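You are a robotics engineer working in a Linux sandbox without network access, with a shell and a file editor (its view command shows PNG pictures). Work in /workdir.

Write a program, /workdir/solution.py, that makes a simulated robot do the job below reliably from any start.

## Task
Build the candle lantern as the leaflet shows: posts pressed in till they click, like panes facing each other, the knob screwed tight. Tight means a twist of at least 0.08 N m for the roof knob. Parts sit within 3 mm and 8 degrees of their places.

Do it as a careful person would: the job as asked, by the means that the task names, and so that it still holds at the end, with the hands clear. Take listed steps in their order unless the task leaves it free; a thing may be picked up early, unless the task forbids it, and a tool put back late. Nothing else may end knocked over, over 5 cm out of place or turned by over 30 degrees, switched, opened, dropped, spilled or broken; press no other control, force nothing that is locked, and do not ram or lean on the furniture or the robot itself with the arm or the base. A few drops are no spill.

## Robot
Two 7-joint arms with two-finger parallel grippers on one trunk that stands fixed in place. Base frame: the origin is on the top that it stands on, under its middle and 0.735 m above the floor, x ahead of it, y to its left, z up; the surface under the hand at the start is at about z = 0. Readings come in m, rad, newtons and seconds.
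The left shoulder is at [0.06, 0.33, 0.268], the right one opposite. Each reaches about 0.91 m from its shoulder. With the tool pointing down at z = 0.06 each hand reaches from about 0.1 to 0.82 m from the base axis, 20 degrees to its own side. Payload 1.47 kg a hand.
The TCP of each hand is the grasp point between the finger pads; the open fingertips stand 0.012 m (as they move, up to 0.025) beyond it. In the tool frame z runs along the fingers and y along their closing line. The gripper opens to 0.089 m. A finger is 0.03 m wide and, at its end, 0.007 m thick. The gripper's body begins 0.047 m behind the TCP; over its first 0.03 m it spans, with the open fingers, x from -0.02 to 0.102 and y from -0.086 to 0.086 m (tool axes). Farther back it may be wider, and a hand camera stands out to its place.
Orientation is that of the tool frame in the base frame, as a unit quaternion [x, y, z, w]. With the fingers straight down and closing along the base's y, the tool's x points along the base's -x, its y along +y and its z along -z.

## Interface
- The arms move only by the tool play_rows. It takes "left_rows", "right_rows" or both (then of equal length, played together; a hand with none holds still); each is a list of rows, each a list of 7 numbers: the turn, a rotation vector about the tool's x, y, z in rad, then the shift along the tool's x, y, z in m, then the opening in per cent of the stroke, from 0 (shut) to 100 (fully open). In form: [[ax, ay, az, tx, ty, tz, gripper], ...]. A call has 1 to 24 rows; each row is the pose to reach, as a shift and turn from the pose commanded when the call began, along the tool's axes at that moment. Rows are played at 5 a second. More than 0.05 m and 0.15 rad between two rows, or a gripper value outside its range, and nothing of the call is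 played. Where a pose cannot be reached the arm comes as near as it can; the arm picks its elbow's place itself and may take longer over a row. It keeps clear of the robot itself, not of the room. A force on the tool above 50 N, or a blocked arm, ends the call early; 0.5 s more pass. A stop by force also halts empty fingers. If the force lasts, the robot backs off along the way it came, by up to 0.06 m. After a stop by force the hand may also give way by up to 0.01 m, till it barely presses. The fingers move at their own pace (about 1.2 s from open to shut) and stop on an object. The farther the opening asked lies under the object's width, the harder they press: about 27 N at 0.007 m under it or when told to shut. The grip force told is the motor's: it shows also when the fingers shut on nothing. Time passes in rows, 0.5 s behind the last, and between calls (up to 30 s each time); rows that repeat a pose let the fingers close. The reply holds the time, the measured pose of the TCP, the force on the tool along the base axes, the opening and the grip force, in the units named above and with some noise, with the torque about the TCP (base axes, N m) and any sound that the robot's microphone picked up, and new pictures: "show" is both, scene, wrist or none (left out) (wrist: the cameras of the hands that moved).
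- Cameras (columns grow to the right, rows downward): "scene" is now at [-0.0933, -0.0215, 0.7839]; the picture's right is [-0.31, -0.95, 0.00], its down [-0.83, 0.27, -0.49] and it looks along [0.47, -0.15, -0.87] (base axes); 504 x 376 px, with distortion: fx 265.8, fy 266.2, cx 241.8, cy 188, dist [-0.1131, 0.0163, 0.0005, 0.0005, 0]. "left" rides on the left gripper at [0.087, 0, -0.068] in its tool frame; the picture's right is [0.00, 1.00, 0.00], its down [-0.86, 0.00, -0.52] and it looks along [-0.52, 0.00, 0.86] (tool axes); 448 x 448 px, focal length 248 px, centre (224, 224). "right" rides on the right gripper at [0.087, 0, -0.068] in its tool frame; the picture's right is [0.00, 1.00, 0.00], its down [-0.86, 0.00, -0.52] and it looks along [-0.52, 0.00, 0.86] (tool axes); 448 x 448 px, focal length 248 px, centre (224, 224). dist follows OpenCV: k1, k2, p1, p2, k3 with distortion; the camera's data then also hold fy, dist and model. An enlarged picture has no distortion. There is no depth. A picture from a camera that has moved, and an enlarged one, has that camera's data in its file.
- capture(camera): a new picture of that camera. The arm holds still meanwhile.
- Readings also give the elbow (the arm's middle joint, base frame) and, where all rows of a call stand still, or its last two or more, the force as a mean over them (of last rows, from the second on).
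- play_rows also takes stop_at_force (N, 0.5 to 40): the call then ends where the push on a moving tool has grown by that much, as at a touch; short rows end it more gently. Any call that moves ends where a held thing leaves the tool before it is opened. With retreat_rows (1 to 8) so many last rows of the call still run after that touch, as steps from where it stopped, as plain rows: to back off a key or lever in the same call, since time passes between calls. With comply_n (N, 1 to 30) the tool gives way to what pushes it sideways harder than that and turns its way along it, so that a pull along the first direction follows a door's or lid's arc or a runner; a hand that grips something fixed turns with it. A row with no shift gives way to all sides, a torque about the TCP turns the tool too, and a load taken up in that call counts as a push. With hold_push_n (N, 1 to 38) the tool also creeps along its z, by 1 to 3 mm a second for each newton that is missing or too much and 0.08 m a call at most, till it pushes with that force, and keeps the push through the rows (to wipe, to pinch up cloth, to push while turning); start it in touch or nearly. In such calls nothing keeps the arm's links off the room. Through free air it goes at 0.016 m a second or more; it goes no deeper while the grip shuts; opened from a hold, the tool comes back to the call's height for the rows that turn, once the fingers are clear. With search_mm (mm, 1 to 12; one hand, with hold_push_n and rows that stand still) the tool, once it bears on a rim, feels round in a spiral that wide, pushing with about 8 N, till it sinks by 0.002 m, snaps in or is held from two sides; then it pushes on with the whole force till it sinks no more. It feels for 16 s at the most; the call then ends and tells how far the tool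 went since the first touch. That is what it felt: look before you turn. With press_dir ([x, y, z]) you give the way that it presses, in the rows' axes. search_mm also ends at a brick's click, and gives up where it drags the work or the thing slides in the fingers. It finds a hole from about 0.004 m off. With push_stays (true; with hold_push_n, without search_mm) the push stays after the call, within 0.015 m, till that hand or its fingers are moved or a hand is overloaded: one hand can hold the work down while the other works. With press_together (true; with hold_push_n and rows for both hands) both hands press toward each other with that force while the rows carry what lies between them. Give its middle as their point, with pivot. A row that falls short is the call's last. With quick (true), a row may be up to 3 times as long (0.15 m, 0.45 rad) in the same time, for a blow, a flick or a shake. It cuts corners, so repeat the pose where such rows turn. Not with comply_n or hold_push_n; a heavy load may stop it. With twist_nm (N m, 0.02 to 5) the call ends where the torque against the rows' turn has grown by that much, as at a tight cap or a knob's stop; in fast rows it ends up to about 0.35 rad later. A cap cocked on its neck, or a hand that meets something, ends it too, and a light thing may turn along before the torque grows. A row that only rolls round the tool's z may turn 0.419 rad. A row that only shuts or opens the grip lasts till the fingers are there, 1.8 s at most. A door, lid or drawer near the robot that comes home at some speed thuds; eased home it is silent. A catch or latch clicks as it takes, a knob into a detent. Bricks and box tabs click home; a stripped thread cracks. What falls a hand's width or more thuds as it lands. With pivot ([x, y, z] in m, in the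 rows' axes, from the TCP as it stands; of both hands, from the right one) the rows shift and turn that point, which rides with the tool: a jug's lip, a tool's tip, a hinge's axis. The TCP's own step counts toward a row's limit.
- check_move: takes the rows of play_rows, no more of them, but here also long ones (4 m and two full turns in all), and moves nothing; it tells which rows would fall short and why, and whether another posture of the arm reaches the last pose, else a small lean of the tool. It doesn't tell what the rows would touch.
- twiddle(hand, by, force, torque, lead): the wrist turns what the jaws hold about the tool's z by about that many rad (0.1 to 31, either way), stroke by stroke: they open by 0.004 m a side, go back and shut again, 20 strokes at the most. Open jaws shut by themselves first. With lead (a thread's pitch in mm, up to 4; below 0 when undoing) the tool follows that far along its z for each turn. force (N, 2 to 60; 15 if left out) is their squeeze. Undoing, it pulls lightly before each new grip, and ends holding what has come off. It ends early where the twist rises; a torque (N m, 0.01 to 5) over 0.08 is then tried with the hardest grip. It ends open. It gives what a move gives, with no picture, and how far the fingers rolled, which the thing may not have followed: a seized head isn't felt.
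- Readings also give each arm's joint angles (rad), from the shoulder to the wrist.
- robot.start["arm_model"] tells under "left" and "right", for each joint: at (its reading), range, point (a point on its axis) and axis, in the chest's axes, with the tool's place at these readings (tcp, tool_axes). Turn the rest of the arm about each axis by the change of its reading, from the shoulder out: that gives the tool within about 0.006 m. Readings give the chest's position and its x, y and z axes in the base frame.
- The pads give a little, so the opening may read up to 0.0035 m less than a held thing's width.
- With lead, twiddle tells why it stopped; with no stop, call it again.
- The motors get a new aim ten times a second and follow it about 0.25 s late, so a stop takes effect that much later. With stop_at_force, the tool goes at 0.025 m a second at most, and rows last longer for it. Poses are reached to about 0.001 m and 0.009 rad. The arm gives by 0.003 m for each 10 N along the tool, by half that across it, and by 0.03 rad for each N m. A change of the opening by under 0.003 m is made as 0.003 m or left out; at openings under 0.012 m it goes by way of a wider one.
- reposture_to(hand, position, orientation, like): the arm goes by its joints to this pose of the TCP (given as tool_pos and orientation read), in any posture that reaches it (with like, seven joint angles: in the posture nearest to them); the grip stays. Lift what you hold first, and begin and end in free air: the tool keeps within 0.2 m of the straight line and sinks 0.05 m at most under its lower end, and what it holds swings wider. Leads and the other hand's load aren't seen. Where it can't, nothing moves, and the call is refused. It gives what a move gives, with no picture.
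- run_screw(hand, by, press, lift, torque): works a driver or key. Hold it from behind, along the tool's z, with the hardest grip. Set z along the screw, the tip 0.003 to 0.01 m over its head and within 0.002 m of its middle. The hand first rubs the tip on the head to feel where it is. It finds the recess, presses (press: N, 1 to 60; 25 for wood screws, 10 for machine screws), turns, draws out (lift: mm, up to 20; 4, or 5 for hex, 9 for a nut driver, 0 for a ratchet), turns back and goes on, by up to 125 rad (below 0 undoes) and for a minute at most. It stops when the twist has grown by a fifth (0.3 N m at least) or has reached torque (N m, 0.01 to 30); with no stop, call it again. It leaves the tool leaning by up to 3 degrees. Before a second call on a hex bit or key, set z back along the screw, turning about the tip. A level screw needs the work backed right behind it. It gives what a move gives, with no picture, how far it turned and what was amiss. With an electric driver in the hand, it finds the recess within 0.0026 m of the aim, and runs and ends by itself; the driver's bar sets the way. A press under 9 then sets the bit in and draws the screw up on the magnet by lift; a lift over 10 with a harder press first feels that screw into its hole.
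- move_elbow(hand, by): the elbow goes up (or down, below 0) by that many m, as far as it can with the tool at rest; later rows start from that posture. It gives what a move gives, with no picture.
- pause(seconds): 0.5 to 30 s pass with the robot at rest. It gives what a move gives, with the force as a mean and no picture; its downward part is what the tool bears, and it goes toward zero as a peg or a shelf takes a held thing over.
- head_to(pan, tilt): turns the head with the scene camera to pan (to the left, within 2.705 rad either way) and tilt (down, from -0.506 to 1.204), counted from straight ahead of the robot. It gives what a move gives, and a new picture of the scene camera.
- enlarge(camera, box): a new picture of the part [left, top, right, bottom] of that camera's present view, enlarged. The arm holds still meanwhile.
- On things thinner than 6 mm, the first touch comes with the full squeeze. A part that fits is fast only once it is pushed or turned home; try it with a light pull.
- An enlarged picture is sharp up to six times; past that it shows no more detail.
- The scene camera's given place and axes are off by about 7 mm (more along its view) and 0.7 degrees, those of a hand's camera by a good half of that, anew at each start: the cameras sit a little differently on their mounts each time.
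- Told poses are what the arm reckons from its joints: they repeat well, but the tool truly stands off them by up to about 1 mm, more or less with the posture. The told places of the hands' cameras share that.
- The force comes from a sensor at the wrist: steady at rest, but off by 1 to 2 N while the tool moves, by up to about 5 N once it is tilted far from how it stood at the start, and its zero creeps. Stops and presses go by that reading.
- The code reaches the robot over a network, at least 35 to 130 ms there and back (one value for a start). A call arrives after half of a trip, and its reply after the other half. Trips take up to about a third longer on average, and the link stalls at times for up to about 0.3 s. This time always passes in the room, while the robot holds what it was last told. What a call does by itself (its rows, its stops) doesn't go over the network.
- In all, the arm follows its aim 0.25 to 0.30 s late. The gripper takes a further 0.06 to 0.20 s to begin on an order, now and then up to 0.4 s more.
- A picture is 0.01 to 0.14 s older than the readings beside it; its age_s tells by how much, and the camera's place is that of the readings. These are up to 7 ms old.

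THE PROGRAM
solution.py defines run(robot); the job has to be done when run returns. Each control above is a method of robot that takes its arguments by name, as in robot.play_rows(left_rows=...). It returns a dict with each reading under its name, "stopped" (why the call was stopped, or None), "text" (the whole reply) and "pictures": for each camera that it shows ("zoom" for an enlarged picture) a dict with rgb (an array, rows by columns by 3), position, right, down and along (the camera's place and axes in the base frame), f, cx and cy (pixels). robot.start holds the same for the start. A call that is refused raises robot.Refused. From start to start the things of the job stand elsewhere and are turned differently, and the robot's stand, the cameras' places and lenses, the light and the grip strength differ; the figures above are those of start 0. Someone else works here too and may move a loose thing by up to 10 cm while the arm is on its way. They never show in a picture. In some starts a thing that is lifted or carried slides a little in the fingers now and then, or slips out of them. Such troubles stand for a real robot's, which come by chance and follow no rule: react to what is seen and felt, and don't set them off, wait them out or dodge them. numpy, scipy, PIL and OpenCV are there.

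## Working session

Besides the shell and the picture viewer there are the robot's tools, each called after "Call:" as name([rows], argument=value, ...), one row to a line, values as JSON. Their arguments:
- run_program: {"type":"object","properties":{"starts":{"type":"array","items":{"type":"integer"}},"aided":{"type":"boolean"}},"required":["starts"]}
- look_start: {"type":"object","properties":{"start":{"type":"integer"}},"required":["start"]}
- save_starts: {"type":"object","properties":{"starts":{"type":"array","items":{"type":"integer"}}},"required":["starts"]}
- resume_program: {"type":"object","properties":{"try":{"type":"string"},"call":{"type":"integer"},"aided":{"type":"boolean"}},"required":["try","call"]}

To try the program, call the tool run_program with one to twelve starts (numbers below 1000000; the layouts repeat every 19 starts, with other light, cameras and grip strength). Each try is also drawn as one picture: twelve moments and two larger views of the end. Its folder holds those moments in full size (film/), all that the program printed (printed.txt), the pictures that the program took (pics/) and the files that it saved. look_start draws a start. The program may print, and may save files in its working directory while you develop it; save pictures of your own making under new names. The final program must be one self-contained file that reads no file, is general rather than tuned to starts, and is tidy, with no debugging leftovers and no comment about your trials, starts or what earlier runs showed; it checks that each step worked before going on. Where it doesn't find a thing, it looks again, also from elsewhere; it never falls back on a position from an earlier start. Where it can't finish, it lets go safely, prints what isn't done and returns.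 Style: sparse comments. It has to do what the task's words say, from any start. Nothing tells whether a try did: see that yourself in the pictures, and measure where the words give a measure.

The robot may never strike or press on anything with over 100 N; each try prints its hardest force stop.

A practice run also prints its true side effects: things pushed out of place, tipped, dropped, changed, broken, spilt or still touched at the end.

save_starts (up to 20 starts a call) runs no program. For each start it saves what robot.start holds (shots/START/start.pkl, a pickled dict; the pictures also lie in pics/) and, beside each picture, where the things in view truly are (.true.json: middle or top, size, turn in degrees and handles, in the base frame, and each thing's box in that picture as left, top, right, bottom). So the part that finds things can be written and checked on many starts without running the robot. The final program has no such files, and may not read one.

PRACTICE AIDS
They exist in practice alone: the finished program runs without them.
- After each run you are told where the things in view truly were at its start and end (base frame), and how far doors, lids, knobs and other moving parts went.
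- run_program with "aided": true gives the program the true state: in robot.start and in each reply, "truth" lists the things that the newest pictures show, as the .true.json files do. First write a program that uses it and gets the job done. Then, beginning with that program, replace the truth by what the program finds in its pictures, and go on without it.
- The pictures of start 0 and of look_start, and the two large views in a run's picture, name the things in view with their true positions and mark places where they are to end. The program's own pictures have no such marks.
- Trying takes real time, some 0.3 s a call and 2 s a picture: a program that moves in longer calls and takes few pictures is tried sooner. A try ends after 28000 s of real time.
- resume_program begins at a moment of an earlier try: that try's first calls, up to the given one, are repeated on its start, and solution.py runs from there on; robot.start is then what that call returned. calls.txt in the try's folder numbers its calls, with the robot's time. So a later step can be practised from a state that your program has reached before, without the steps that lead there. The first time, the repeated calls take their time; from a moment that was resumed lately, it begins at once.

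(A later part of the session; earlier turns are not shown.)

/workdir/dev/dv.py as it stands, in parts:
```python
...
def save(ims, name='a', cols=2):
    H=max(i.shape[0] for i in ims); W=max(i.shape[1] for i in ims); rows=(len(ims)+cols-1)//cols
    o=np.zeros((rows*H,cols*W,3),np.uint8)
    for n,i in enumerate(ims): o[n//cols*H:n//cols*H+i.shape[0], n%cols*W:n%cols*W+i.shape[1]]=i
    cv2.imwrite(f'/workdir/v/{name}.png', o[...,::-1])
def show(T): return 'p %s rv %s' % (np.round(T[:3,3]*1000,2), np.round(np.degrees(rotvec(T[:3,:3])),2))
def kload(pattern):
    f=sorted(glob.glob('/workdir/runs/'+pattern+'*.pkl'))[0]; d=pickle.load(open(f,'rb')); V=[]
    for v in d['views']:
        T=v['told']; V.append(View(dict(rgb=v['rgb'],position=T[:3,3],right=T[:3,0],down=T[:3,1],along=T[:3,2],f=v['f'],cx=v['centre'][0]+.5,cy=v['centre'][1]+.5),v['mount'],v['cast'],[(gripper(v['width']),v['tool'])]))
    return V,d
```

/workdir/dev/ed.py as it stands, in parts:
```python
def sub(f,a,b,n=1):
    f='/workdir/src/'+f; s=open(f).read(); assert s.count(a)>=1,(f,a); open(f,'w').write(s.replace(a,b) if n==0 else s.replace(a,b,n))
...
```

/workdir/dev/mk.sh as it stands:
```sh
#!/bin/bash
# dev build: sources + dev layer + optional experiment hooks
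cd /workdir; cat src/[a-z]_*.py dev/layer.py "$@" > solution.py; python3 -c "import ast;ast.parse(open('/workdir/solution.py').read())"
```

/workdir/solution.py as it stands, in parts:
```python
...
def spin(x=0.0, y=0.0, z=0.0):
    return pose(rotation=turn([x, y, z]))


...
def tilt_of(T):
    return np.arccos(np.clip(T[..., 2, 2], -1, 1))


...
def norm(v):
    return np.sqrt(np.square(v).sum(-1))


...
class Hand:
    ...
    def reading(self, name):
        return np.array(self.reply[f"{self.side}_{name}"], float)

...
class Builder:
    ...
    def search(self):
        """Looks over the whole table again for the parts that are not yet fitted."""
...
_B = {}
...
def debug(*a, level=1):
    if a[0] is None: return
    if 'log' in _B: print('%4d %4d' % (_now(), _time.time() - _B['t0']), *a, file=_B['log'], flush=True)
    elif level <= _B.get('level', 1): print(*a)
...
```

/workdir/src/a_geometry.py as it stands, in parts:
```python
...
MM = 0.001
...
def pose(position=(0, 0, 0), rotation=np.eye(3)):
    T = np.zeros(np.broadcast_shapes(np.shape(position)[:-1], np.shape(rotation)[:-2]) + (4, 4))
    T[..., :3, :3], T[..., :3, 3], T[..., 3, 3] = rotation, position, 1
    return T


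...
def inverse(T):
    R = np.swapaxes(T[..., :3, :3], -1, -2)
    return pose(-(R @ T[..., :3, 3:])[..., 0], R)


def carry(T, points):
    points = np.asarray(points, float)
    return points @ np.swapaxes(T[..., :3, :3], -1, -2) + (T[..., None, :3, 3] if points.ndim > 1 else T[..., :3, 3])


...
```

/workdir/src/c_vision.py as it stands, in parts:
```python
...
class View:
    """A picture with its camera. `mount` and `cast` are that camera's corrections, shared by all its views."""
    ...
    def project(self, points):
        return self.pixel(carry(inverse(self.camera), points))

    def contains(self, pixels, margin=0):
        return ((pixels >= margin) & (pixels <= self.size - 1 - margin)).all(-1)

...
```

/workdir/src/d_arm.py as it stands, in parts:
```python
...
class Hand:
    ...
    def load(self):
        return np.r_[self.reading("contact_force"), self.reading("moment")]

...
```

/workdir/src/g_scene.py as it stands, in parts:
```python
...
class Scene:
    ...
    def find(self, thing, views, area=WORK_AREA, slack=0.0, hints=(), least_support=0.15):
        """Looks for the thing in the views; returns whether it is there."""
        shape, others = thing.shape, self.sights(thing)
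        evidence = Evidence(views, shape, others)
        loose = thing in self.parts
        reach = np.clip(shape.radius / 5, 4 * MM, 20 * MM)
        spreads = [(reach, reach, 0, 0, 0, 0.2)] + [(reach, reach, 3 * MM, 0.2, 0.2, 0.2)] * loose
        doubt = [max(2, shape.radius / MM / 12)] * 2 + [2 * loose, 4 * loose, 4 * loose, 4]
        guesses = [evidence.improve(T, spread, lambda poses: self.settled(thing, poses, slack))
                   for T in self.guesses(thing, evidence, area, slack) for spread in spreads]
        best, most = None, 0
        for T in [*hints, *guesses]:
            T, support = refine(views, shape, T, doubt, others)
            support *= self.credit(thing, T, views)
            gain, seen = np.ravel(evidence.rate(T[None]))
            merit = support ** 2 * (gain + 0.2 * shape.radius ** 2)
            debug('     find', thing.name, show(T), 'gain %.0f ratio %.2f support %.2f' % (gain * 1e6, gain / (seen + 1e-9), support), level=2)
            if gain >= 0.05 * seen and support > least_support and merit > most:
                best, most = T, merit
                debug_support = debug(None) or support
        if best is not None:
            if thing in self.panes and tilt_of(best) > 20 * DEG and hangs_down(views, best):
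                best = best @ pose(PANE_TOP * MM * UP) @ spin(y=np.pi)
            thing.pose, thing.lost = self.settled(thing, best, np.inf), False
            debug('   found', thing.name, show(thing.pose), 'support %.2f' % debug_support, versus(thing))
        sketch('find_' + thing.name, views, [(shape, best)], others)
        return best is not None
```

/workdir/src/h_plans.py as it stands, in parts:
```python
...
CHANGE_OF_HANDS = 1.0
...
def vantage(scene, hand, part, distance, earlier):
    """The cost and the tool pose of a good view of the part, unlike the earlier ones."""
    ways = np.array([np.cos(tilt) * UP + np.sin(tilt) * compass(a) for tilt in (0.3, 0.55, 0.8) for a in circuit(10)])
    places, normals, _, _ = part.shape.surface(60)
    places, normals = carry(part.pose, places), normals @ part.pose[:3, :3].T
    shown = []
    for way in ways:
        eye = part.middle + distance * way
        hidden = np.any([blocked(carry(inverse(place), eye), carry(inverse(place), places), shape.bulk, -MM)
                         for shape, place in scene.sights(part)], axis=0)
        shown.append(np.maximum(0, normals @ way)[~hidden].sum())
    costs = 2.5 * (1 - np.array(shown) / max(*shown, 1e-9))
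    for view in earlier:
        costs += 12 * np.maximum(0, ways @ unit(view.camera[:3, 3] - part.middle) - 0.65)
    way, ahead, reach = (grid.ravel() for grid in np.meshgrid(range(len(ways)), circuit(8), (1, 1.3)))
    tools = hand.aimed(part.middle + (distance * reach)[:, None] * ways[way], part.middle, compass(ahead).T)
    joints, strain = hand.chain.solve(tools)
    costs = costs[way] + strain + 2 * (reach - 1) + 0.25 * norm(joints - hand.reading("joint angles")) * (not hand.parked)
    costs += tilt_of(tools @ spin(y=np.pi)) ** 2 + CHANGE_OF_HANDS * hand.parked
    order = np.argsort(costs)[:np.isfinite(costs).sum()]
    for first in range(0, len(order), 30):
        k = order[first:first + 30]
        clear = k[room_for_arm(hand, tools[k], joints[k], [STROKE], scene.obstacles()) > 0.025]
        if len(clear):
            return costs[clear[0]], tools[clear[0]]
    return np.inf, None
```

```bash
cd /workdir && grep -a -v "  find \|feel\|sketch\|ease\|press " runs/016_start30/log.txt | awk '$1>=560 && $1<=730' | cut -c1-190; echo; grep -a -v "  find \|feel\|sketch\|ease\|press " runs/016_start31/log.txt | awk '$1>=185 && $1<=345' | cut -c1-190
```

```text
 560  922    confirm orange pane moved 0.5 support 0.85 p [459.8  12.5  27.8] rv [ 0.2 -0.1  0.2]
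 560  922    seat orange pane False off [-0.3 -0.   0.1] turned 0.2
 560  922 PART white pane
 574  936    found white pane p [620.3  40.1   9.2] rv [2.3 0.2 0.3] support 0.67 TRUE off [ 0.5  0.1 -0.4] tilt 2
 574  936    seat white pane False off [118.6  66.8 -18.6] turned 90.0
 574  936    plans fit 0.01 [0.3, 1.49]
 574  936   plan white pane left cost 0.30 final p [ 0. -0. 97.] rv [-180.    0.    0.] -> base p [42.  0. 20.] rv [ -0.  -0. -90.]
 581  942    confirm white pane moved 0.5 support 0.72 p [620.1  40.2   9. ] rv [2.6 0.3 0.1]
 585  945    at grasp [ 0.02 -0.29 -0.09  0.17  0.24 -0.35] [ 0.    0.2   0.2  -0.05 -0.02  0.  ]
 587  948    gripped 0.0029 24.6 [ 0.1  -0.6  -0.2  -0.07 -0.05 -0.02]
 589  952 TROUBLE the white pane slipped out
 625  986    found white pane p [736.  -88.8   9.4] rv [ 2.4 -0.5  0.4] support 0.43 TRUE off [ 0.5  1.1 -0.1] tilt 2
 625  987    found roof p [199.8 -79.7   9.9] rv [ 0.5 -0.4  0. ] support 0.53 TRUE off [-0.4  0.1  0.9] tilt 0
 625  989    found knob p [436.4 223.6  12.6] rv [80.4  8.3 -5. ] support 0.35 TRUE off [-1.8  1.3  1. ] tilt 96
 625  991    found white pane p [620.1  42.1   9.5] rv [ 3.4 -0.1 -0.2] support 0.57 TRUE off [-1.   1.1 -0.1] tilt 3
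 643 1006    found white pane p [620.4  41.1   9.1] rv [ 2.9 -0.   0.1] support 0.74 TRUE off [-0.7  0.6 -0.5] tilt 3
 643 1006    seat white pane False off [118.4  67.4 -18.7] turned 89.8
 643 1007    plans fit 0.01 [1.48, 0.43]
 643 1007   plan white pane right cost 0.43 final p [ 0. -0. 97.] rv [-180.    0.    0.] -> base p [42.  0. 20.] rv [ 0.  0. 90.]
 654 1015    confirm white pane moved 0.8 support 0.83 p [620.8  40.7   9. ] rv [2.9 0.1 0.1]
 659 1019    at grasp [ 0.76  0.31  0.68 -0.04 -0.26 -0.03] [-0.1  -0.4   0.8   0.05 -0.02 -0.02]
 661 1021    gripped 0.0029 25.2 [ 0.   -0.1   0.4   0.08 -0.02 -0.02]
 662 1024 TROUBLE the white pane slipped out
 699 1058    found white pane p [736.  -88.9   9.2] rv [ 2.6 -0.2  0.5] support 0.42 TRUE off [ 0.8  0.9 -0.4] tilt 2
 699 1059    found roof p [199.9 -79.6  10.1] rv [ 0.4 -0.6  0. ] support 0.52 TRUE off [-0.4  0.2  1.1] tilt 0
 699 1061    found knob p [435.4 223.4  13.6] rv [85.  13.7 -2.9] support 0.35 TRUE off [-1.6  1.1  0.7] tilt 96
 699 1063    found white pane p [614.9  42.3   9.5] rv [ 4.6 -0.2 -0.1] support 0.58 TRUE off [-0.3  1.4  0.8] tilt 4
 724 1086    found white pane p [615.3  39.9   9.4] rv [ 4.4  0.3 -1.2] support 0.52 TRUE off [ 0.6 -0.9  0.7] tilt 4
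 724 1086    seat white pane False off [113.6  64.8 -18.5] turned 88.6
 724 1086    plans fit 0.01 [0.3, 1.49]
 724 1086   plan white pane left cost 0.30 final p [ 0. -0. 97.] rv [-180.    0.    0.] -> base p [42.  0. 20.] rv [ -0.  -0. -90.]

 189  372    confirm post moved 0.3 support 0.68 p [280.1  55.3  10.5] rv [ 0.1 -0.1 -0.4]
 195  378    at grasp [-0.1  -0.33  0.76 -0.04  0.14  0.27] [-0.1  -0.5   0.    0.09 -0.01  0.01]
 197  382    gripped 0.018 28.3 [-0.1   0.    0.2   0.07 -0.02  0.  ]
 201  389 TROUBLE the post slipped out
 236  426    found post p [219.5  55.9  10.9] rv [0.3 0.4 0.4] support 0.39 TRUE off [-0.1  0.6 -0.1] tilt 0
 236  427    found post p [339.4  55.5  10.6] rv [0.1 0.1 2.2] support 0.34 TRUE off [-0.5  0.4 -0.4] tilt 0
 236  427    found post p [159.6  55.3   9.8] rv [ 0.1 -0.   0.5] support 0.37 TRUE off [-0.4  0.3 -1.2] tilt 0
 236  428    found orange pane p [620.8 -90.    9.6] rv [ 1.7 -0.9  0. ] support 0.52 TRUE off [-0.   0.6  0.1] tilt 2
 236  428    found orange pane p [735.   40.9  11. ] rv [ 2.3 -1.4  0.2] support 0.47 TRUE off [-1.1  1.   1.5] tilt 2
 236  429    found white pane p [620.1  41.6  10. ] rv [ 2.5 -0.4 -0.2] support 0.54 TRUE off [-0.3  1.5  0.5] tilt 2
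 236  429    found white pane p [734.6 -89.3   9.5] rv [ 1.8  0.  -0.1] support 0.50 TRUE off [-0.4  1.1 -0.1] tilt 2
 236  430    found roof p [199.7 -79.5   9.4] rv [ 0.2 -0.2  0.1] support 0.63 TRUE off [-0.3  0.4  0.4] tilt 0
 236  431    found knob p [134.1 108.   11. ] rv [ 2.2 12.8 -9.2] support 0.55 TRUE off [-1.5  1.2  1.1] tilt 0
 236  442    found post p [325.    8.8  18.4] rv [89.3  4.1  0.2] support 0.44 TRUE off [-0.1  0.9  1.1] tilt 90
 263  465    found post p [325.3   8.5  18.3] rv [90.1  2.4  1.8] support 0.77 TRUE off [0.1 0.6 0.2] tilt 90
 263  465    seat post True off [-92.9  -3.2   0. ] turned 90.2
 263  465    plans fit 0.01 [None, None]
 263  465    plans fit 0.004 [None, None]
 263  466    plans set down 0.01 [5.23, 3.95]
 263  466   plan post right cost 3.95 STAGE p [ 0.  26.  97.2] rv [ 80.5  80.5 -61.2] -> base p [ 42. -42.   8.] rv [  0.   0. 180.]
 270  472    confirm post moved 0.7 support 0.76 p [325.    9.1  18.5] rv [90.3  2.4  1.8]
 274  475    at grasp [ 0.17  0.02  0.32 -0.12 -0.23 -0.13] [-0.3  -0.1  -0.3   0.04 -0.04 -0.03]
 275  478    gripped 0.018 24.1 [-0.2   0.   -0.4   0.02 -0.04 -0.03]
 288  498    in hand post [-0.05 -0.22 -0.09 -0.25  0.27  0.09  1.24] support 0.72 0.72
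 288  498    guide [-0.55 -0.59 -0.36  0.   -0.   -0.16] support 0.60 p [459.7 -30.4   8.5] rv [ 0. -0. -0.]
 296  513    lowered [0.48 0.31 1.24 0.07 0.14 0.1 ] [-1.4  -0.8   6.7   0.04  0.11  0.02] 
 313  534    found post p [501.4 -71.8  18.1] rv [  0.   -0.1 180. ] support 0.73 TRUE off [-0.6  0.2  0.1] tilt 0
 313  535    seat post True off [-0.3  0.7  0. ] turned 0.1
 313  535    plans fit 0.01 [0.96, -0.03]
 313  535   plan post right cost -0.03 final p [-0. -0. 75.] rv [-127.3  127.3    0. ] -> base p [ 42. -42.   8.] rv [  0.   0. 180.]
 319  540    confirm post moved 0.3 support 0.69 p [501.5 -71.9  18.1] rv [   0.1    0.1 -179.9]
 325  545    at grasp [ 0.17 -0.22  0.62 -0.15 -0.   -0.07] [-0.2   0.1   0.2  -0.02 -0.03 -0.02]
 327  549    gripped 0.018 27.7 [ 0.    0.2   0.3  -0.03 -0.03 -0.01]
 332  566    snapped [-0.9 -0.3 17.2 -0.   0.   0. ] heard: snap
 340  586    confirm post moved 0.7 support 0.68 p [501.8 -71.8  16.8] rv [   0.1    0.2 -179.8]
 340  586    seat post False off [-0.   0.5  0.2] turned 0.2
 340  586 PART post
```

```bash
cd /workdir && ls shots && python3 - <<'E'
import json,glob,collections
for n in range(19):
    names=collections.Counter()
    best={}
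    for f in glob.glob(f'shots/{n}/**/*.true.json',recursive=True):
        T=json.load(open(f)); T=T['things'] if isinstance(T,dict) else T
        c=collections.Counter(t['name'] for t in T)
        for k,v in c.items(): best[k]=max(best.get(k,0),v)
    print(n,best)
E
ls dev v | head -80
```

```text
0
1
10
11
12
13
14
15
16
17
18
2
3
4
5
6
7
8
9
0 {'red candle': 1, 'orange lantern pane': 2, 'white lantern pane': 2, 'lantern roof': 1, 'lantern post': 4, 'roof knob': 1, 'lantern base': 1, 'green work board': 1}
1 {'red candle': 1, 'orange lantern pane': 2, 'white lantern pane': 2, 'lantern roof': 1, 'lantern post': 4, 'roof knob': 1, 'lantern base': 1, 'green work board': 1, 'lantern leaflet': 1}
2 {'red candle': 1, 'orange lantern pane': 2, 'white lantern pane': 2, 'lantern roof': 1, 'lantern post': 4, 'roof knob': 1, 'lantern base': 1, 'green work board': 1}
3 {'red candle': 1, 'orange lantern pane': 2, 'white lantern pane': 2, 'lantern roof': 1, 'lantern post': 4, 'roof knob': 1, 'lantern base': 1, 'green work board': 1}
4 {'red candle': 1, 'orange lantern pane': 2, 'white lantern pane': 2, 'lantern roof': 1, 'lantern post': 4, 'roof knob': 1, 'lantern base': 1, 'green work board': 1}
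5 {'red candle': 1, 'orange lantern pane': 2, 'white lantern pane': 2, 'lantern roof': 1, 'lantern post': 4, 'roof knob': 1, 'lantern base': 1, 'green work board': 1, 'lantern leaflet': 1}
6 {'red candle': 1, 'orange lantern pane': 2, 'white lantern pane': 2, 'lantern roof': 1, 'lantern post': 4, 'roof knob': 1, 'lantern base': 1, 'green work board': 1}
7 {'red candle': 1, 'orange lantern pane': 2, 'white lantern pane': 2, 'lantern roof': 1, 'lantern post': 4, 'roof knob': 1, 'lantern base': 1, 'green work board': 1, 'lantern leaflet': 1}
8 {'red candle': 1, 'orange lantern pane': 2, 'white lantern pane': 2, 'lantern roof': 1, 'lantern post': 4, 'roof knob': 1, 'lantern base': 1, 'green work board': 1}
9 {'red candle': 1, 'orange lantern pane': 2, 'white lantern pane': 2, 'lantern roof': 1, 'lantern post': 4, 'roof knob': 1, 'lantern base': 1, 'green work board': 1}
10 {'red candle': 1, 'orange lantern pane': 2, 'white lantern pane': 2, 'lantern roof': 1, 'lantern post': 4, 'roof knob': 1, 'lantern base': 1, 'green work board': 1}
11 {'red candle': 1, 'orange lantern pane': 2, 'white lantern pane': 2, 'lantern roof': 1, 'lantern post': 4, 'roof knob': 1, 'lantern base': 1, 'green work board': 1}
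12 {'red candle': 1, 'orange lantern pane': 2, 'white lantern pane': 2, 'lantern roof': 1, 'lantern post': 4, 'roof knob': 1, 'lantern base': 1, 'green work board': 1, 'lantern leaflet': 1}
13 {'red candle': 1, 'orange lantern pane': 2, 'white lantern pane': 2, 'lantern roof': 1, 'lantern post': 4, 'roof knob': 1, 'lantern base': 1, 'green work board': 1}
14 {'red candle': 1, 'orange lantern pane': 2, 'white lantern pane': 2, 'lantern roof': 1, 'lantern post': 4, 'roof knob': 1, 'lantern base': 1, 'green work board': 1, 'lantern leaflet': 1}
15 {'red candle': 1, 'orange lantern pane': 2, 'white lantern pane': 2, 'lantern roof': 1, 'lantern post': 4, 'roof knob': 1, 'lantern base': 1, 'green work board': 1}
16 {'red candle': 1, 'orange lantern pane': 2, 'white lantern pane': 2, 'lantern roof': 1, 'lantern post': 4, 'roof knob': 1, 'lantern base': 1, 'green work board': 1}
17 {'red candle': 1, 'orange lantern pane': 2, 'white lantern pane': 2, 'lantern roof': 1, 'lantern post': 4, 'roof knob': 1, 'lantern base': 1, 'green work board': 1, 'lantern leaflet': 1}
18 {'red candle': 1, 'orange lantern pane': 2, 'white lantern pane': 2, 'lantern roof': 1, 'lantern post': 4, 'roof knob': 1, 'lantern base': 1, 'green work board': 1}
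dev:
M1.npy
cal.pkl
cal2.pkl
col.pkl
data.py
dv.py
e1.py
e2.py
e3.py
e4.py
e5.py
e6.py
e7.py
e8.py
ed.py
kin.py
layer.py
leafrect.py
lg.sh
lib0.py
mk.sh
mock.py
mont.py
pfit.py
rect.py
sv0.pkl
sv1.pkl
sv11.pkl
sv13.pkl
sv15.pkl
sv17.pkl
sv18.pkl
sv7.pkl
sv8.pkl
t1.py
t10.py
t11.py
t12.py
t13.py
t14.py
t15.py
t16.py
t17.py
t18.py
t19.py
t2.py
t20.py
t21.py
t22.py
t23.py
t24.py
t25.py
t26.py
t27.py
t3.py
t4.py
t5.py
t6.py
t7.py
t8.py
t9.py

v:
a.png
b.png
```

```bash
cd /workdir && cat dev/leafrect.py | head -40; cat dev/dv.py | head -60; cat dev/data.py; cat dev/ed.py; ls runs/016_start30/pics | head -20; ls runs/016_start30/pics | wc -l; df -h /workdir | tail -1; du -sh runs
```

```text
import pickle,glob,cv2,numpy as np
from PIL import Image
ims=[Image.open(f'leaf{k:02d}.png').rotate(180) for k in range(12)]
W=Image.new('RGB',(448*4,448*3))
for i,im in enumerate(ims): W.paste(im,((i%4)*448,(i//4)*448))
W.save('/workdir/v/a.png')
"""dev helpers: load the sources and pictures, draw overlays"""
import glob, pickle, os, time
exec(''.join(open(f).read() for f in sorted(glob.glob('/workdir/src/[a-z]_*.py'))+['/workdir/dev/layer.py']))
np.set_printoptions(precision=4, suppress=True, linewidth=170)
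def toolpose(r,h): return pose(r[h+'_tool_pos'], Rotation.from_quat(r[h+'_orientation']).as_matrix())
def load(f, mount=None, h='right'):
    P, r = pickle.load(open('/workdir/runs/'+f+'.pkl' if not f.startswith('/') else f,'rb'))
    g = None
    v = View(P, np.eye(4) if mount is None else mount, np.zeros(3), [(gripper(r[h+'_width']),toolpose(r,h))] if h!='scene' else []); v.r=r
    return v
def overlay(v, items, others=(), k=2, gamma=0.65, col=(0,255,255)):
    im = cv2.resize((255*(v.rgb/255.)**gamma).astype(np.uint8), None, fx=k, fy=k, interpolation=cv2.INTER_CUBIC).copy()
    for shape,T in items:
        idx = visible_edges(v, shape, T, v.camera, others)
        for u in v.project(carry(T, shape.at[idx])):
            cv2.circle(im, tuple(np.round(((u+.5)*k-.5)*8).astype(int)), 8, col, -1, cv2.LINE_AA, 3)
    return im
def save(ims, name='a', cols=2):
    H=max(i.shape[0] for i in ims); W=max(i.shape[1] for i in ims); rows=(len(ims)+cols-1)//cols
    o=np.zeros((rows*H,cols*W,3),np.uint8)
    for n,i in enumerate(ims): o[n//cols*H:n//cols*H+i.shape[0], n%cols*W:n%cols*W+i.shape[1]]=i
    cv2.imwrite(f'/workdir/v/{name}.png', o[...,::-1])
def show(T): return 'p %s rv %s' % (np.round(T[:3,3]*1000,2), np.round(np.degrees(rotvec(T[:3,:3])),2))
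def kload(pattern):
    f=sorted(glob.glob('/workdir/runs/'+pattern+'*.pkl'))[0]; d=pickle.load(open(f,'rb')); V=[]
    for v in d['views']:
        T=v['told']; V.append(View(dict(rgb=v['rgb'],position=T[:3,3],right=T[:3,0],down=T[:3,1],along=T[:3,2],f=v['f'],cx=v['centre'][0]+.5,cy=v['centre'][1]+.5),v['mount'],v['cast'],[(gripper(v['width']),v['tool'])]))
    return V,d
from dv import *
RUNS={13:'011_start13',**{n:'012_start%d'%n for n in (0,7,8,11,15,18,1,17)}}
def truth(n):
    out={}
    for cam in ('scene','left','right'):
        for t in __import__('json').load(open(f'/workdir/shots/{n%19}/pics/000_{cam}.true.json'))['things']: out[(t['name'],tuple(np.round(t['centre'],2)))]=t
    return list(out.values())
def views(n,kind,M):
    return [load(f'{RUNS[n]}/{h}_{kind}{k}',M[h],h) for h in M for k in range(3 if kind=='s' else 5)]
def calibrate0(V,B,M):
    for sg,r in (([.004]*3+[.01]+[.005]*3+[.008]*3,4),([.001]*3+[.003]+[.001]*3+[.002]*3,3)):
        x,s=fit_edges(V,BASE,lambda x,v:(nudged(B,np.r_[x[:3],0,0,x[3]]),v.camera@pose(x[4:7],turn(x[7:]))),sg,rounds=r)
        B=nudged(B,np.r_[x[:3],0,0,x[3]]); M[:]=M@pose(x[4:7],turn(x[7:]))
    return B,s
if __name__=='__main__':
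    cal={}
    for n in RUNS:
        M={h:np.eye(4) for h in ('left','right')}
        for h in M:
            t=time.time(); B,s=calibrate0(views(n,'c',{h:M[h]}),flat([0.46+0.05*(n==0)+0.003,-0.034,0.009]),M[h]); print(n,h,show(B),show(M[h]),round(s,2),round(time.time()-t,1))
        cal[n]=M
    pickle.dump(cal,open('cal.pkl','wb'))
    save([v.rgb for v in views(13,'s',M)+views(17,'s',M)],cols=4)
SHEET=[(x,y+dy,z+dz) for x in (-210,210) for y,z in ((-96.5,5),(51,264)) for dy,dz in ((0,0),(1.8,-0.9))]
def world(n):
    out=[]
    for t in truth(n):
        nm=t['name']; c=np.array(t['centre']); yaw=np.radians(t['yaw'])
        sh={'red candle':CANDLE,'orange lantern pane':ORANGE_PANE,'white lantern pane':WHITE_PANE,'lantern roof':ROOF,'lantern post':POST,'roof knob':KNOB,'lantern base':BASE}.get(nm)
        if sh is None: continue
        out.append((nm,sh,flat(c-[0,0,t['size'][2]/2],yaw),t['tilt']))
    return out
def balanced(n,M):
    S,C=[],[]
    for h in M:
        s=views(n,'s',{h:M[h]}); c=views(n,'c',{h:M[h]}); cast=colour_cast(s)
        for v in s+c: v.cast=cast
        S+=s; C+=c
    return S,C
def classes(v,others=()):
    cols=dict(green=(0,90,0),yellow=(255,220,0),red=(255,0,0),brown=(255,0,255),white=(120,200,255))
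    im=sum(v.colours[k][...,None]*np.array(c) for k,c in cols.items())
    return (np.clip(im,0,255)*(0.35+0.65*v.uncovered(others))[...,None]).astype(np.uint8)

class FakeRobot:
    class Refused(Exception): pass
    def __init__(s,n): s.start=pickle.load(open(f'/workdir/shots/{n%19}/start.pkl','rb'))
def surveyed(n):
    f=f'/workdir/dev/sv{n}.pkl'; b=Builder(FakeRobot(n)); sc=b.scene
    L=[sc.board,sc.leaflet,sc.roof,sc.base,*sc.posts,*sc.panes,sc.candle,sc.knob]
    if not os.path.exists(f):
        S,C=balanced(n,pickle.load(open('/workdir/dev/cal2.pkl','rb'))[n])
        for t in L: sc.find(t,S)
        pickle.dump([t.pose for t in L],open(f,'wb'))
    for t,p in zip(L,pickle.load(open(f,'rb'))): t.pose,t.lost=p,p is None
    sc.note_holders(); return b
def restored(pattern,n):
    """a Builder with the scene as it was at a sketch"""
    V,d=kload(pattern); b=Builder(FakeRobot(n)); sc=b.scene
    first=kload(pattern.split('/')[0]+'/k001')[1]
    L=[sc.board,sc.leaflet,sc.base,*sc.parts]
    for t,(p,lost,seat) in zip(L,first['scene']): t.pose,t.lost=p,lost
    sc.note_holders()
    for t,(p,lost,seat) in zip(L,d['scene']):
        t.pose,t.lost=p,lost
        if t in sc.parts: t.seat=seat; t.fastened|=seat is not None
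    for h,r in zip(b.hands,d['hands']): h.reply=r
    b.unseen=[]
    return b,V,d
def why(b,part,tools,widths,top=4):
  sc=b.scene
  for h in b.hands:
    j,s=h.chain.solve(tools); r=room_for_arm(h,tools,j,widths,sc.obstacles(part)); o=np.argsort(-np.where(np.isfinite(s),r,-1))[:top]
    print(h.side,'reachable',np.isfinite(s).sum(),'of',len(s),'best room',(r[o]*1000).round(1),'strain',s[o].round(2),'tool z',tools[o[0],:3,2].round(2),'x',tools[o[0],:3,0].round(2))
    for th in sc.obstacles(part):
        r=room_for_arm(h,tools[o],j[o],widths,[th])
        if r.min()<0.004: print('     ',th.name,(r*1000).round(1))
def sub(f,a,b,n=1):
    f='/workdir/src/'+f; s=open(f).read(); assert s.count(a)>=1,(f,a); open(f,'w').write(s.replace(a,b) if n==0 else s.replace(a,b,n))
def span(f,a,b,new):
    f='/workdir/src/'+f; s=open(f).read(); i=s.index(a); j=s.index(b,i) if b else len(s); open(f,'w').write(s[:i]+new+s[j:])
000_left.json
000_left.png
000_right.json
000_right.png
000_scene.json
000_scene.png
010_left.json
010_left.png
014_left.json
014_left.png
017_left.json
017_left.png
024_right.json
024_right.png
027_right.json
027_right.png
031_right.json
031_right.png
035_zoom.json
035_zoom.png
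242
/dev/vda        252G  3.3G   78G   5% /
1.9G	runs
```

```bash
cd /workdir/dev && cat ../runs/016_start30/pics/014_left.json; python3 - <<'E'
from dv import *
import json
ims=[]
for s in (21,22,23,24,25,26,28,29,30,31,32,34):
    V,d=kload(f'016_start{s}/k001'); L=d['scene'][1][0]
    if L is None: print(s,'no leaflet'); continue
    u,w=np.meshgrid(np.linspace(-210,210,420),np.linspace(1,0,298))
    P=carry(L,MM*np.dstack([u,-96.5+147.5*w,5+259*w]))
    best=None
    for f in sorted(glob.glob(f'/workdir/runs/016_start{s}/pics/*.json'))[:12]:
        j=json.load(open(f))
        if 'true' in f or 'zoom' in f: continue
        j['rgb']=cv2.imread(f[:-5]+'.png')[...,::-1]
        j.setdefault('f',j.get('fx'))
        v=View(j,np.eye(4),np.zeros(3)); px=v.project(P); z=carry(inverse(v.camera),P)[...,2]
        ok=(v.contains(px)&(z>0)).mean()
        if best is None or ok>best[0]: best=(ok,cv2.remap(v.rgb.copy(),px.astype(np.float32),None,cv2.INTER_CUBIC),f)
    print(s,show(L),round(best[0],2),best[2][-14:]); ims.append(best[1])
save(ims,cols=4)
E
```

```text
{"position": [0.5003, 0.2004, 0.4492], "right": [-0.6568, 0.6293, -0.4152], "down": [0.7132, 0.6973, -0.0712], "along": [0.2448, -0.3429, -0.9069], "f": 248.2, "cx": 224.0, "cy": 224.0, "age_s": 0.028}21 p [806.5  271.56   0.  ] rv [ 0.   -0.    3.65] 1.0 000_scene.json
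22 p [819.28 253.67   0.  ] rv [-0.   -0.    0.75] 1.0 000_scene.json
23 p [837.21 261.99   0.  ] rv [-0.   -0.   -1.08] 1.0 000_scene.json
24 p [816.99 243.92   0.  ] rv [ 0.    0.   -0.12] 1.0 000_scene.json
25 p [813.77 271.73   0.  ] rv [-0.  -0.  -1.7] 1.0 000_scene.json
26 p [757.82 258.81   0.  ] rv [ 0.   -0.    4.01] 1.0 000_scene.json
28 p [840.67 252.33   0.  ] rv [-0.   -0.   -1.35] 1.0 000_scene.json
29 p [764.17 275.65   0.  ] rv [-0.    0.    1.61] 1.0 000_scene.json
30 p [829.22 256.81   0.  ] rv [-0.    0.    3.52] 0.96 000_scene.json
31 p [775.12 251.83   0.  ] rv [-0.   -0.   -0.95] 1.0 000_scene.json
32 p [806.57 244.28   0.  ] rv [-0.   -0.    0.19] 1.0 000_scene.json
34 p [826.15 262.28   0.  ] rv [-0.   -0.    0.55] 0.99 000_scene.json
```

```bash
cd /workdir/dev && python3 - <<'E'
from dv import *
import json
ims=[]
for s in (21,22,23,24,25,26,28,29,30,31,32,34):
    V,d=kload(f'016_start{s}/k001'); L=d['scene'][1][0]
    u,w=np.meshgrid(np.linspace(-210,210,420),np.linspace(1,0,298))
    P=carry(L,MM*np.dstack([u,-96.5+147.5*w,5+259*w]))
    best=None
    for f in sorted(glob.glob(f'/workdir/runs/016_start{s}/pics/*.json')):
        j=json.load(open(f))
        if 'true' in f or 'scene' in f or 'right' not in j: continue
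        j['rgb']=np.zeros((448,448,3),np.uint8)
        T=pose(j['position'],np.array([j[k] for k in ('right','down','along')]).T)
        loc=carry(inverse(T),P[::10,::10]); px=loc[...,:2]/loc[...,2:]*j['f']+[j['cx'],j['cy']]
        ok=((px>0)&(px<448)).all(-1)&(loc[...,2]>0)
        a=np.abs(np.cross(np.gradient(px,axis=0),np.gradient(px,axis=1)))
        sc=(np.sqrt(a)*ok).sum()*ok.mean()**2
        if best is None or sc>best[0]: best=(sc,j,f)
    j=best[1]; j['rgb']=cv2.imread(best[2][:-5]+'.png')[...,::-1].copy(); v=View(j,np.eye(4),np.zeros(3))
    ims.append(cv2.remap(v.rgb,v.project(P).astype(np.float32),None,cv2.INTER_CUBIC))
save(ims,cols=4)
E
```

```text
<stdin>:16: DeprecationWarning: Arrays of 2-dimensional vectors are deprecated. Use arrays of 3-dimensional vectors instead. (deprecated in NumPy 2.0)
```

View /workdir/v/a.png

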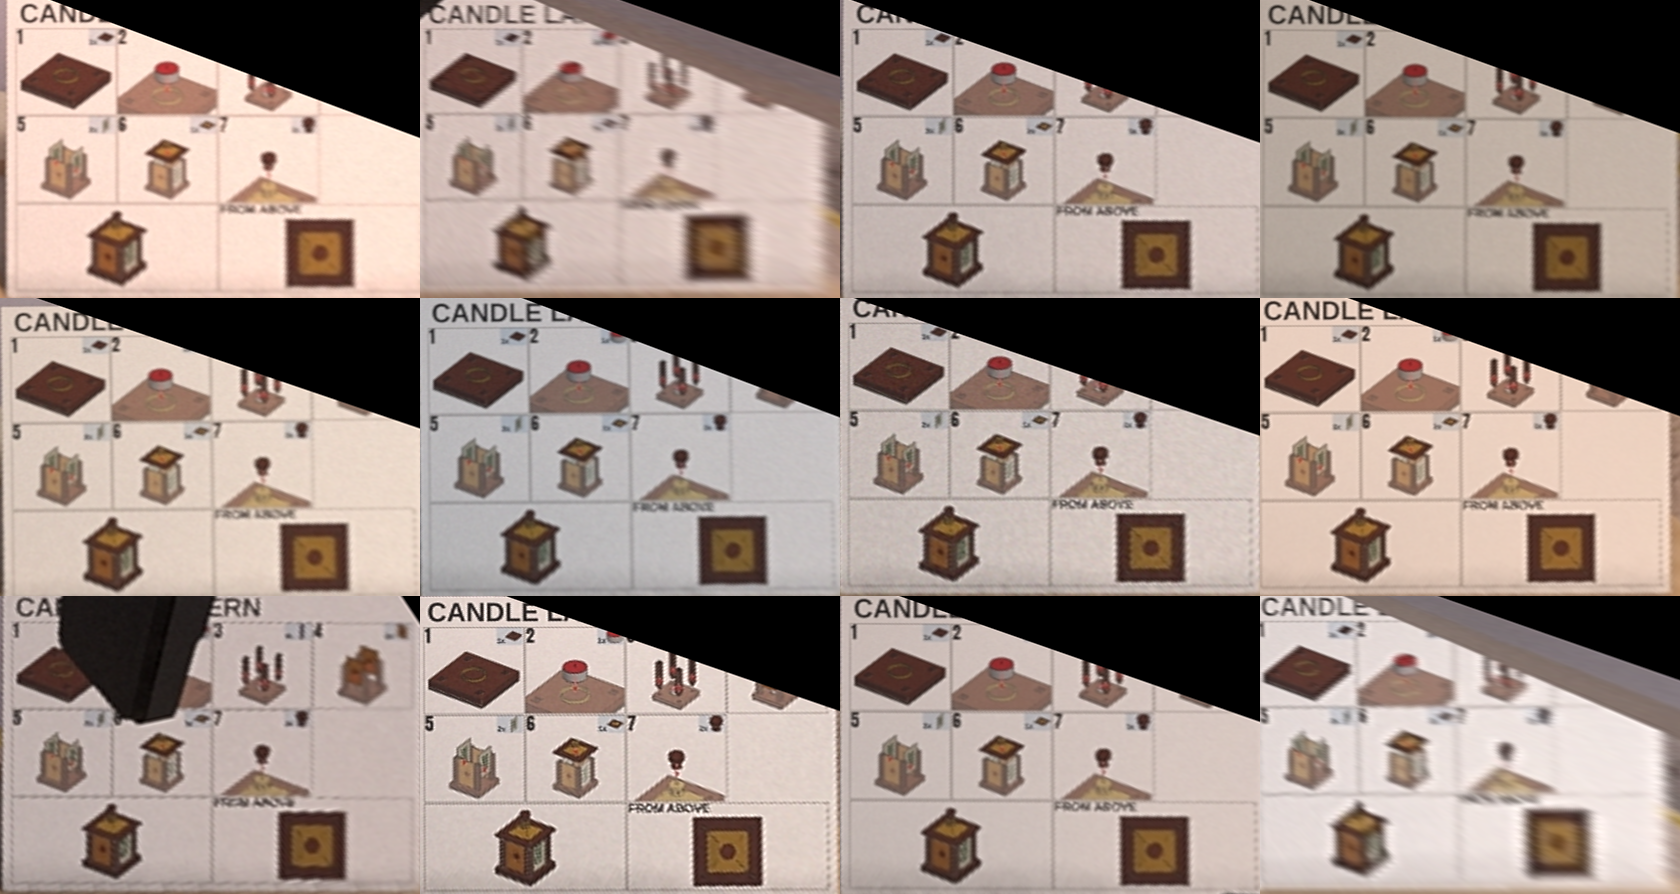

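```bash
cd /workdir && python3 - <<'E'
import sys; sys.path.insert(0,'dev')
from ed import *
sub('g_scene.py',"                debug_support = debug(None) or support\n","                debug(None, _B.update(support=support))\n")
sub('g_scene.py',"'support %.2f' % debug_support","'support %.2f' % _B['support']")
sub('h_plans.py',"""    costs = costs[way] + strain + 2 * (reach - 1) + 0.25 * norm(joints - hand.reading("joint angles")) * (not hand.parked)
    costs += tilt_of(tools @ spin(y=np.pi)) ** 2 + CHANGE_OF_HANDS * hand.parked
""","""    costs = costs[way] + strain + 2 * (reach - 1) + tilt_of(tools @ spin(y=np.pi)) ** 2
    costs += CHANGE_OF_HANDS if hand.parked else 0.25 * norm(joints - hand.reading("joint angles"))
""")
E
cat > dev/final.sh <<'E'
#!/bin/bash
# final build: the sources without the logging lines
cd /workdir; cat src/[a-z]_*.py | grep -vE '^\s*(debug|sketch|watch)\(' | python3 -c "
import sys,re,ast
s=sys.stdin.read().rstrip('\n')+'\n'
ast.parse(s)
open('solution.py','w').write(s)
for i,l in enumerate(s.splitlines(),1):
    if len(l)>120: print('long',i,len(l))
    if re.search(r'debug|sketch|watch|_B\b|show\(|versus|truth',l): print('left',i,l)
names=re.findall(r'[A-Za-z_]\w*',s)
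import collections; c=collections.Counter(names)
t=ast.parse(s)
for n in ast.walk(t):
    nm=n.name if isinstance(n,(ast.FunctionDef,ast.ClassDef)) else n.id if isinstance(n,ast.Name) and isinstance(n.ctx,ast.Store) else n.attr if isinstance(n,ast.Attribute) and isinstance(n.ctx,ast.Store) else None
    if nm and c[nm]==1 and nm!='run': print('unused',nm)
print(len(s.splitlines()),'lines')
"
E
chmod +x dev/final.sh; dev/final.sh; python3 -m pyflakes solution.py 2>&1 | head; cp solution.py dev/final_016.py; dev/mk.sh
```

```text
unused PALM
1605 lines
python3.13: No module named pyflakes
```

```bash
cd /workdir && sed -i '/^PALM = /d' src/b_parts.py && dev/final.sh && dev/mk.sh
```

```text
1604 lines
```

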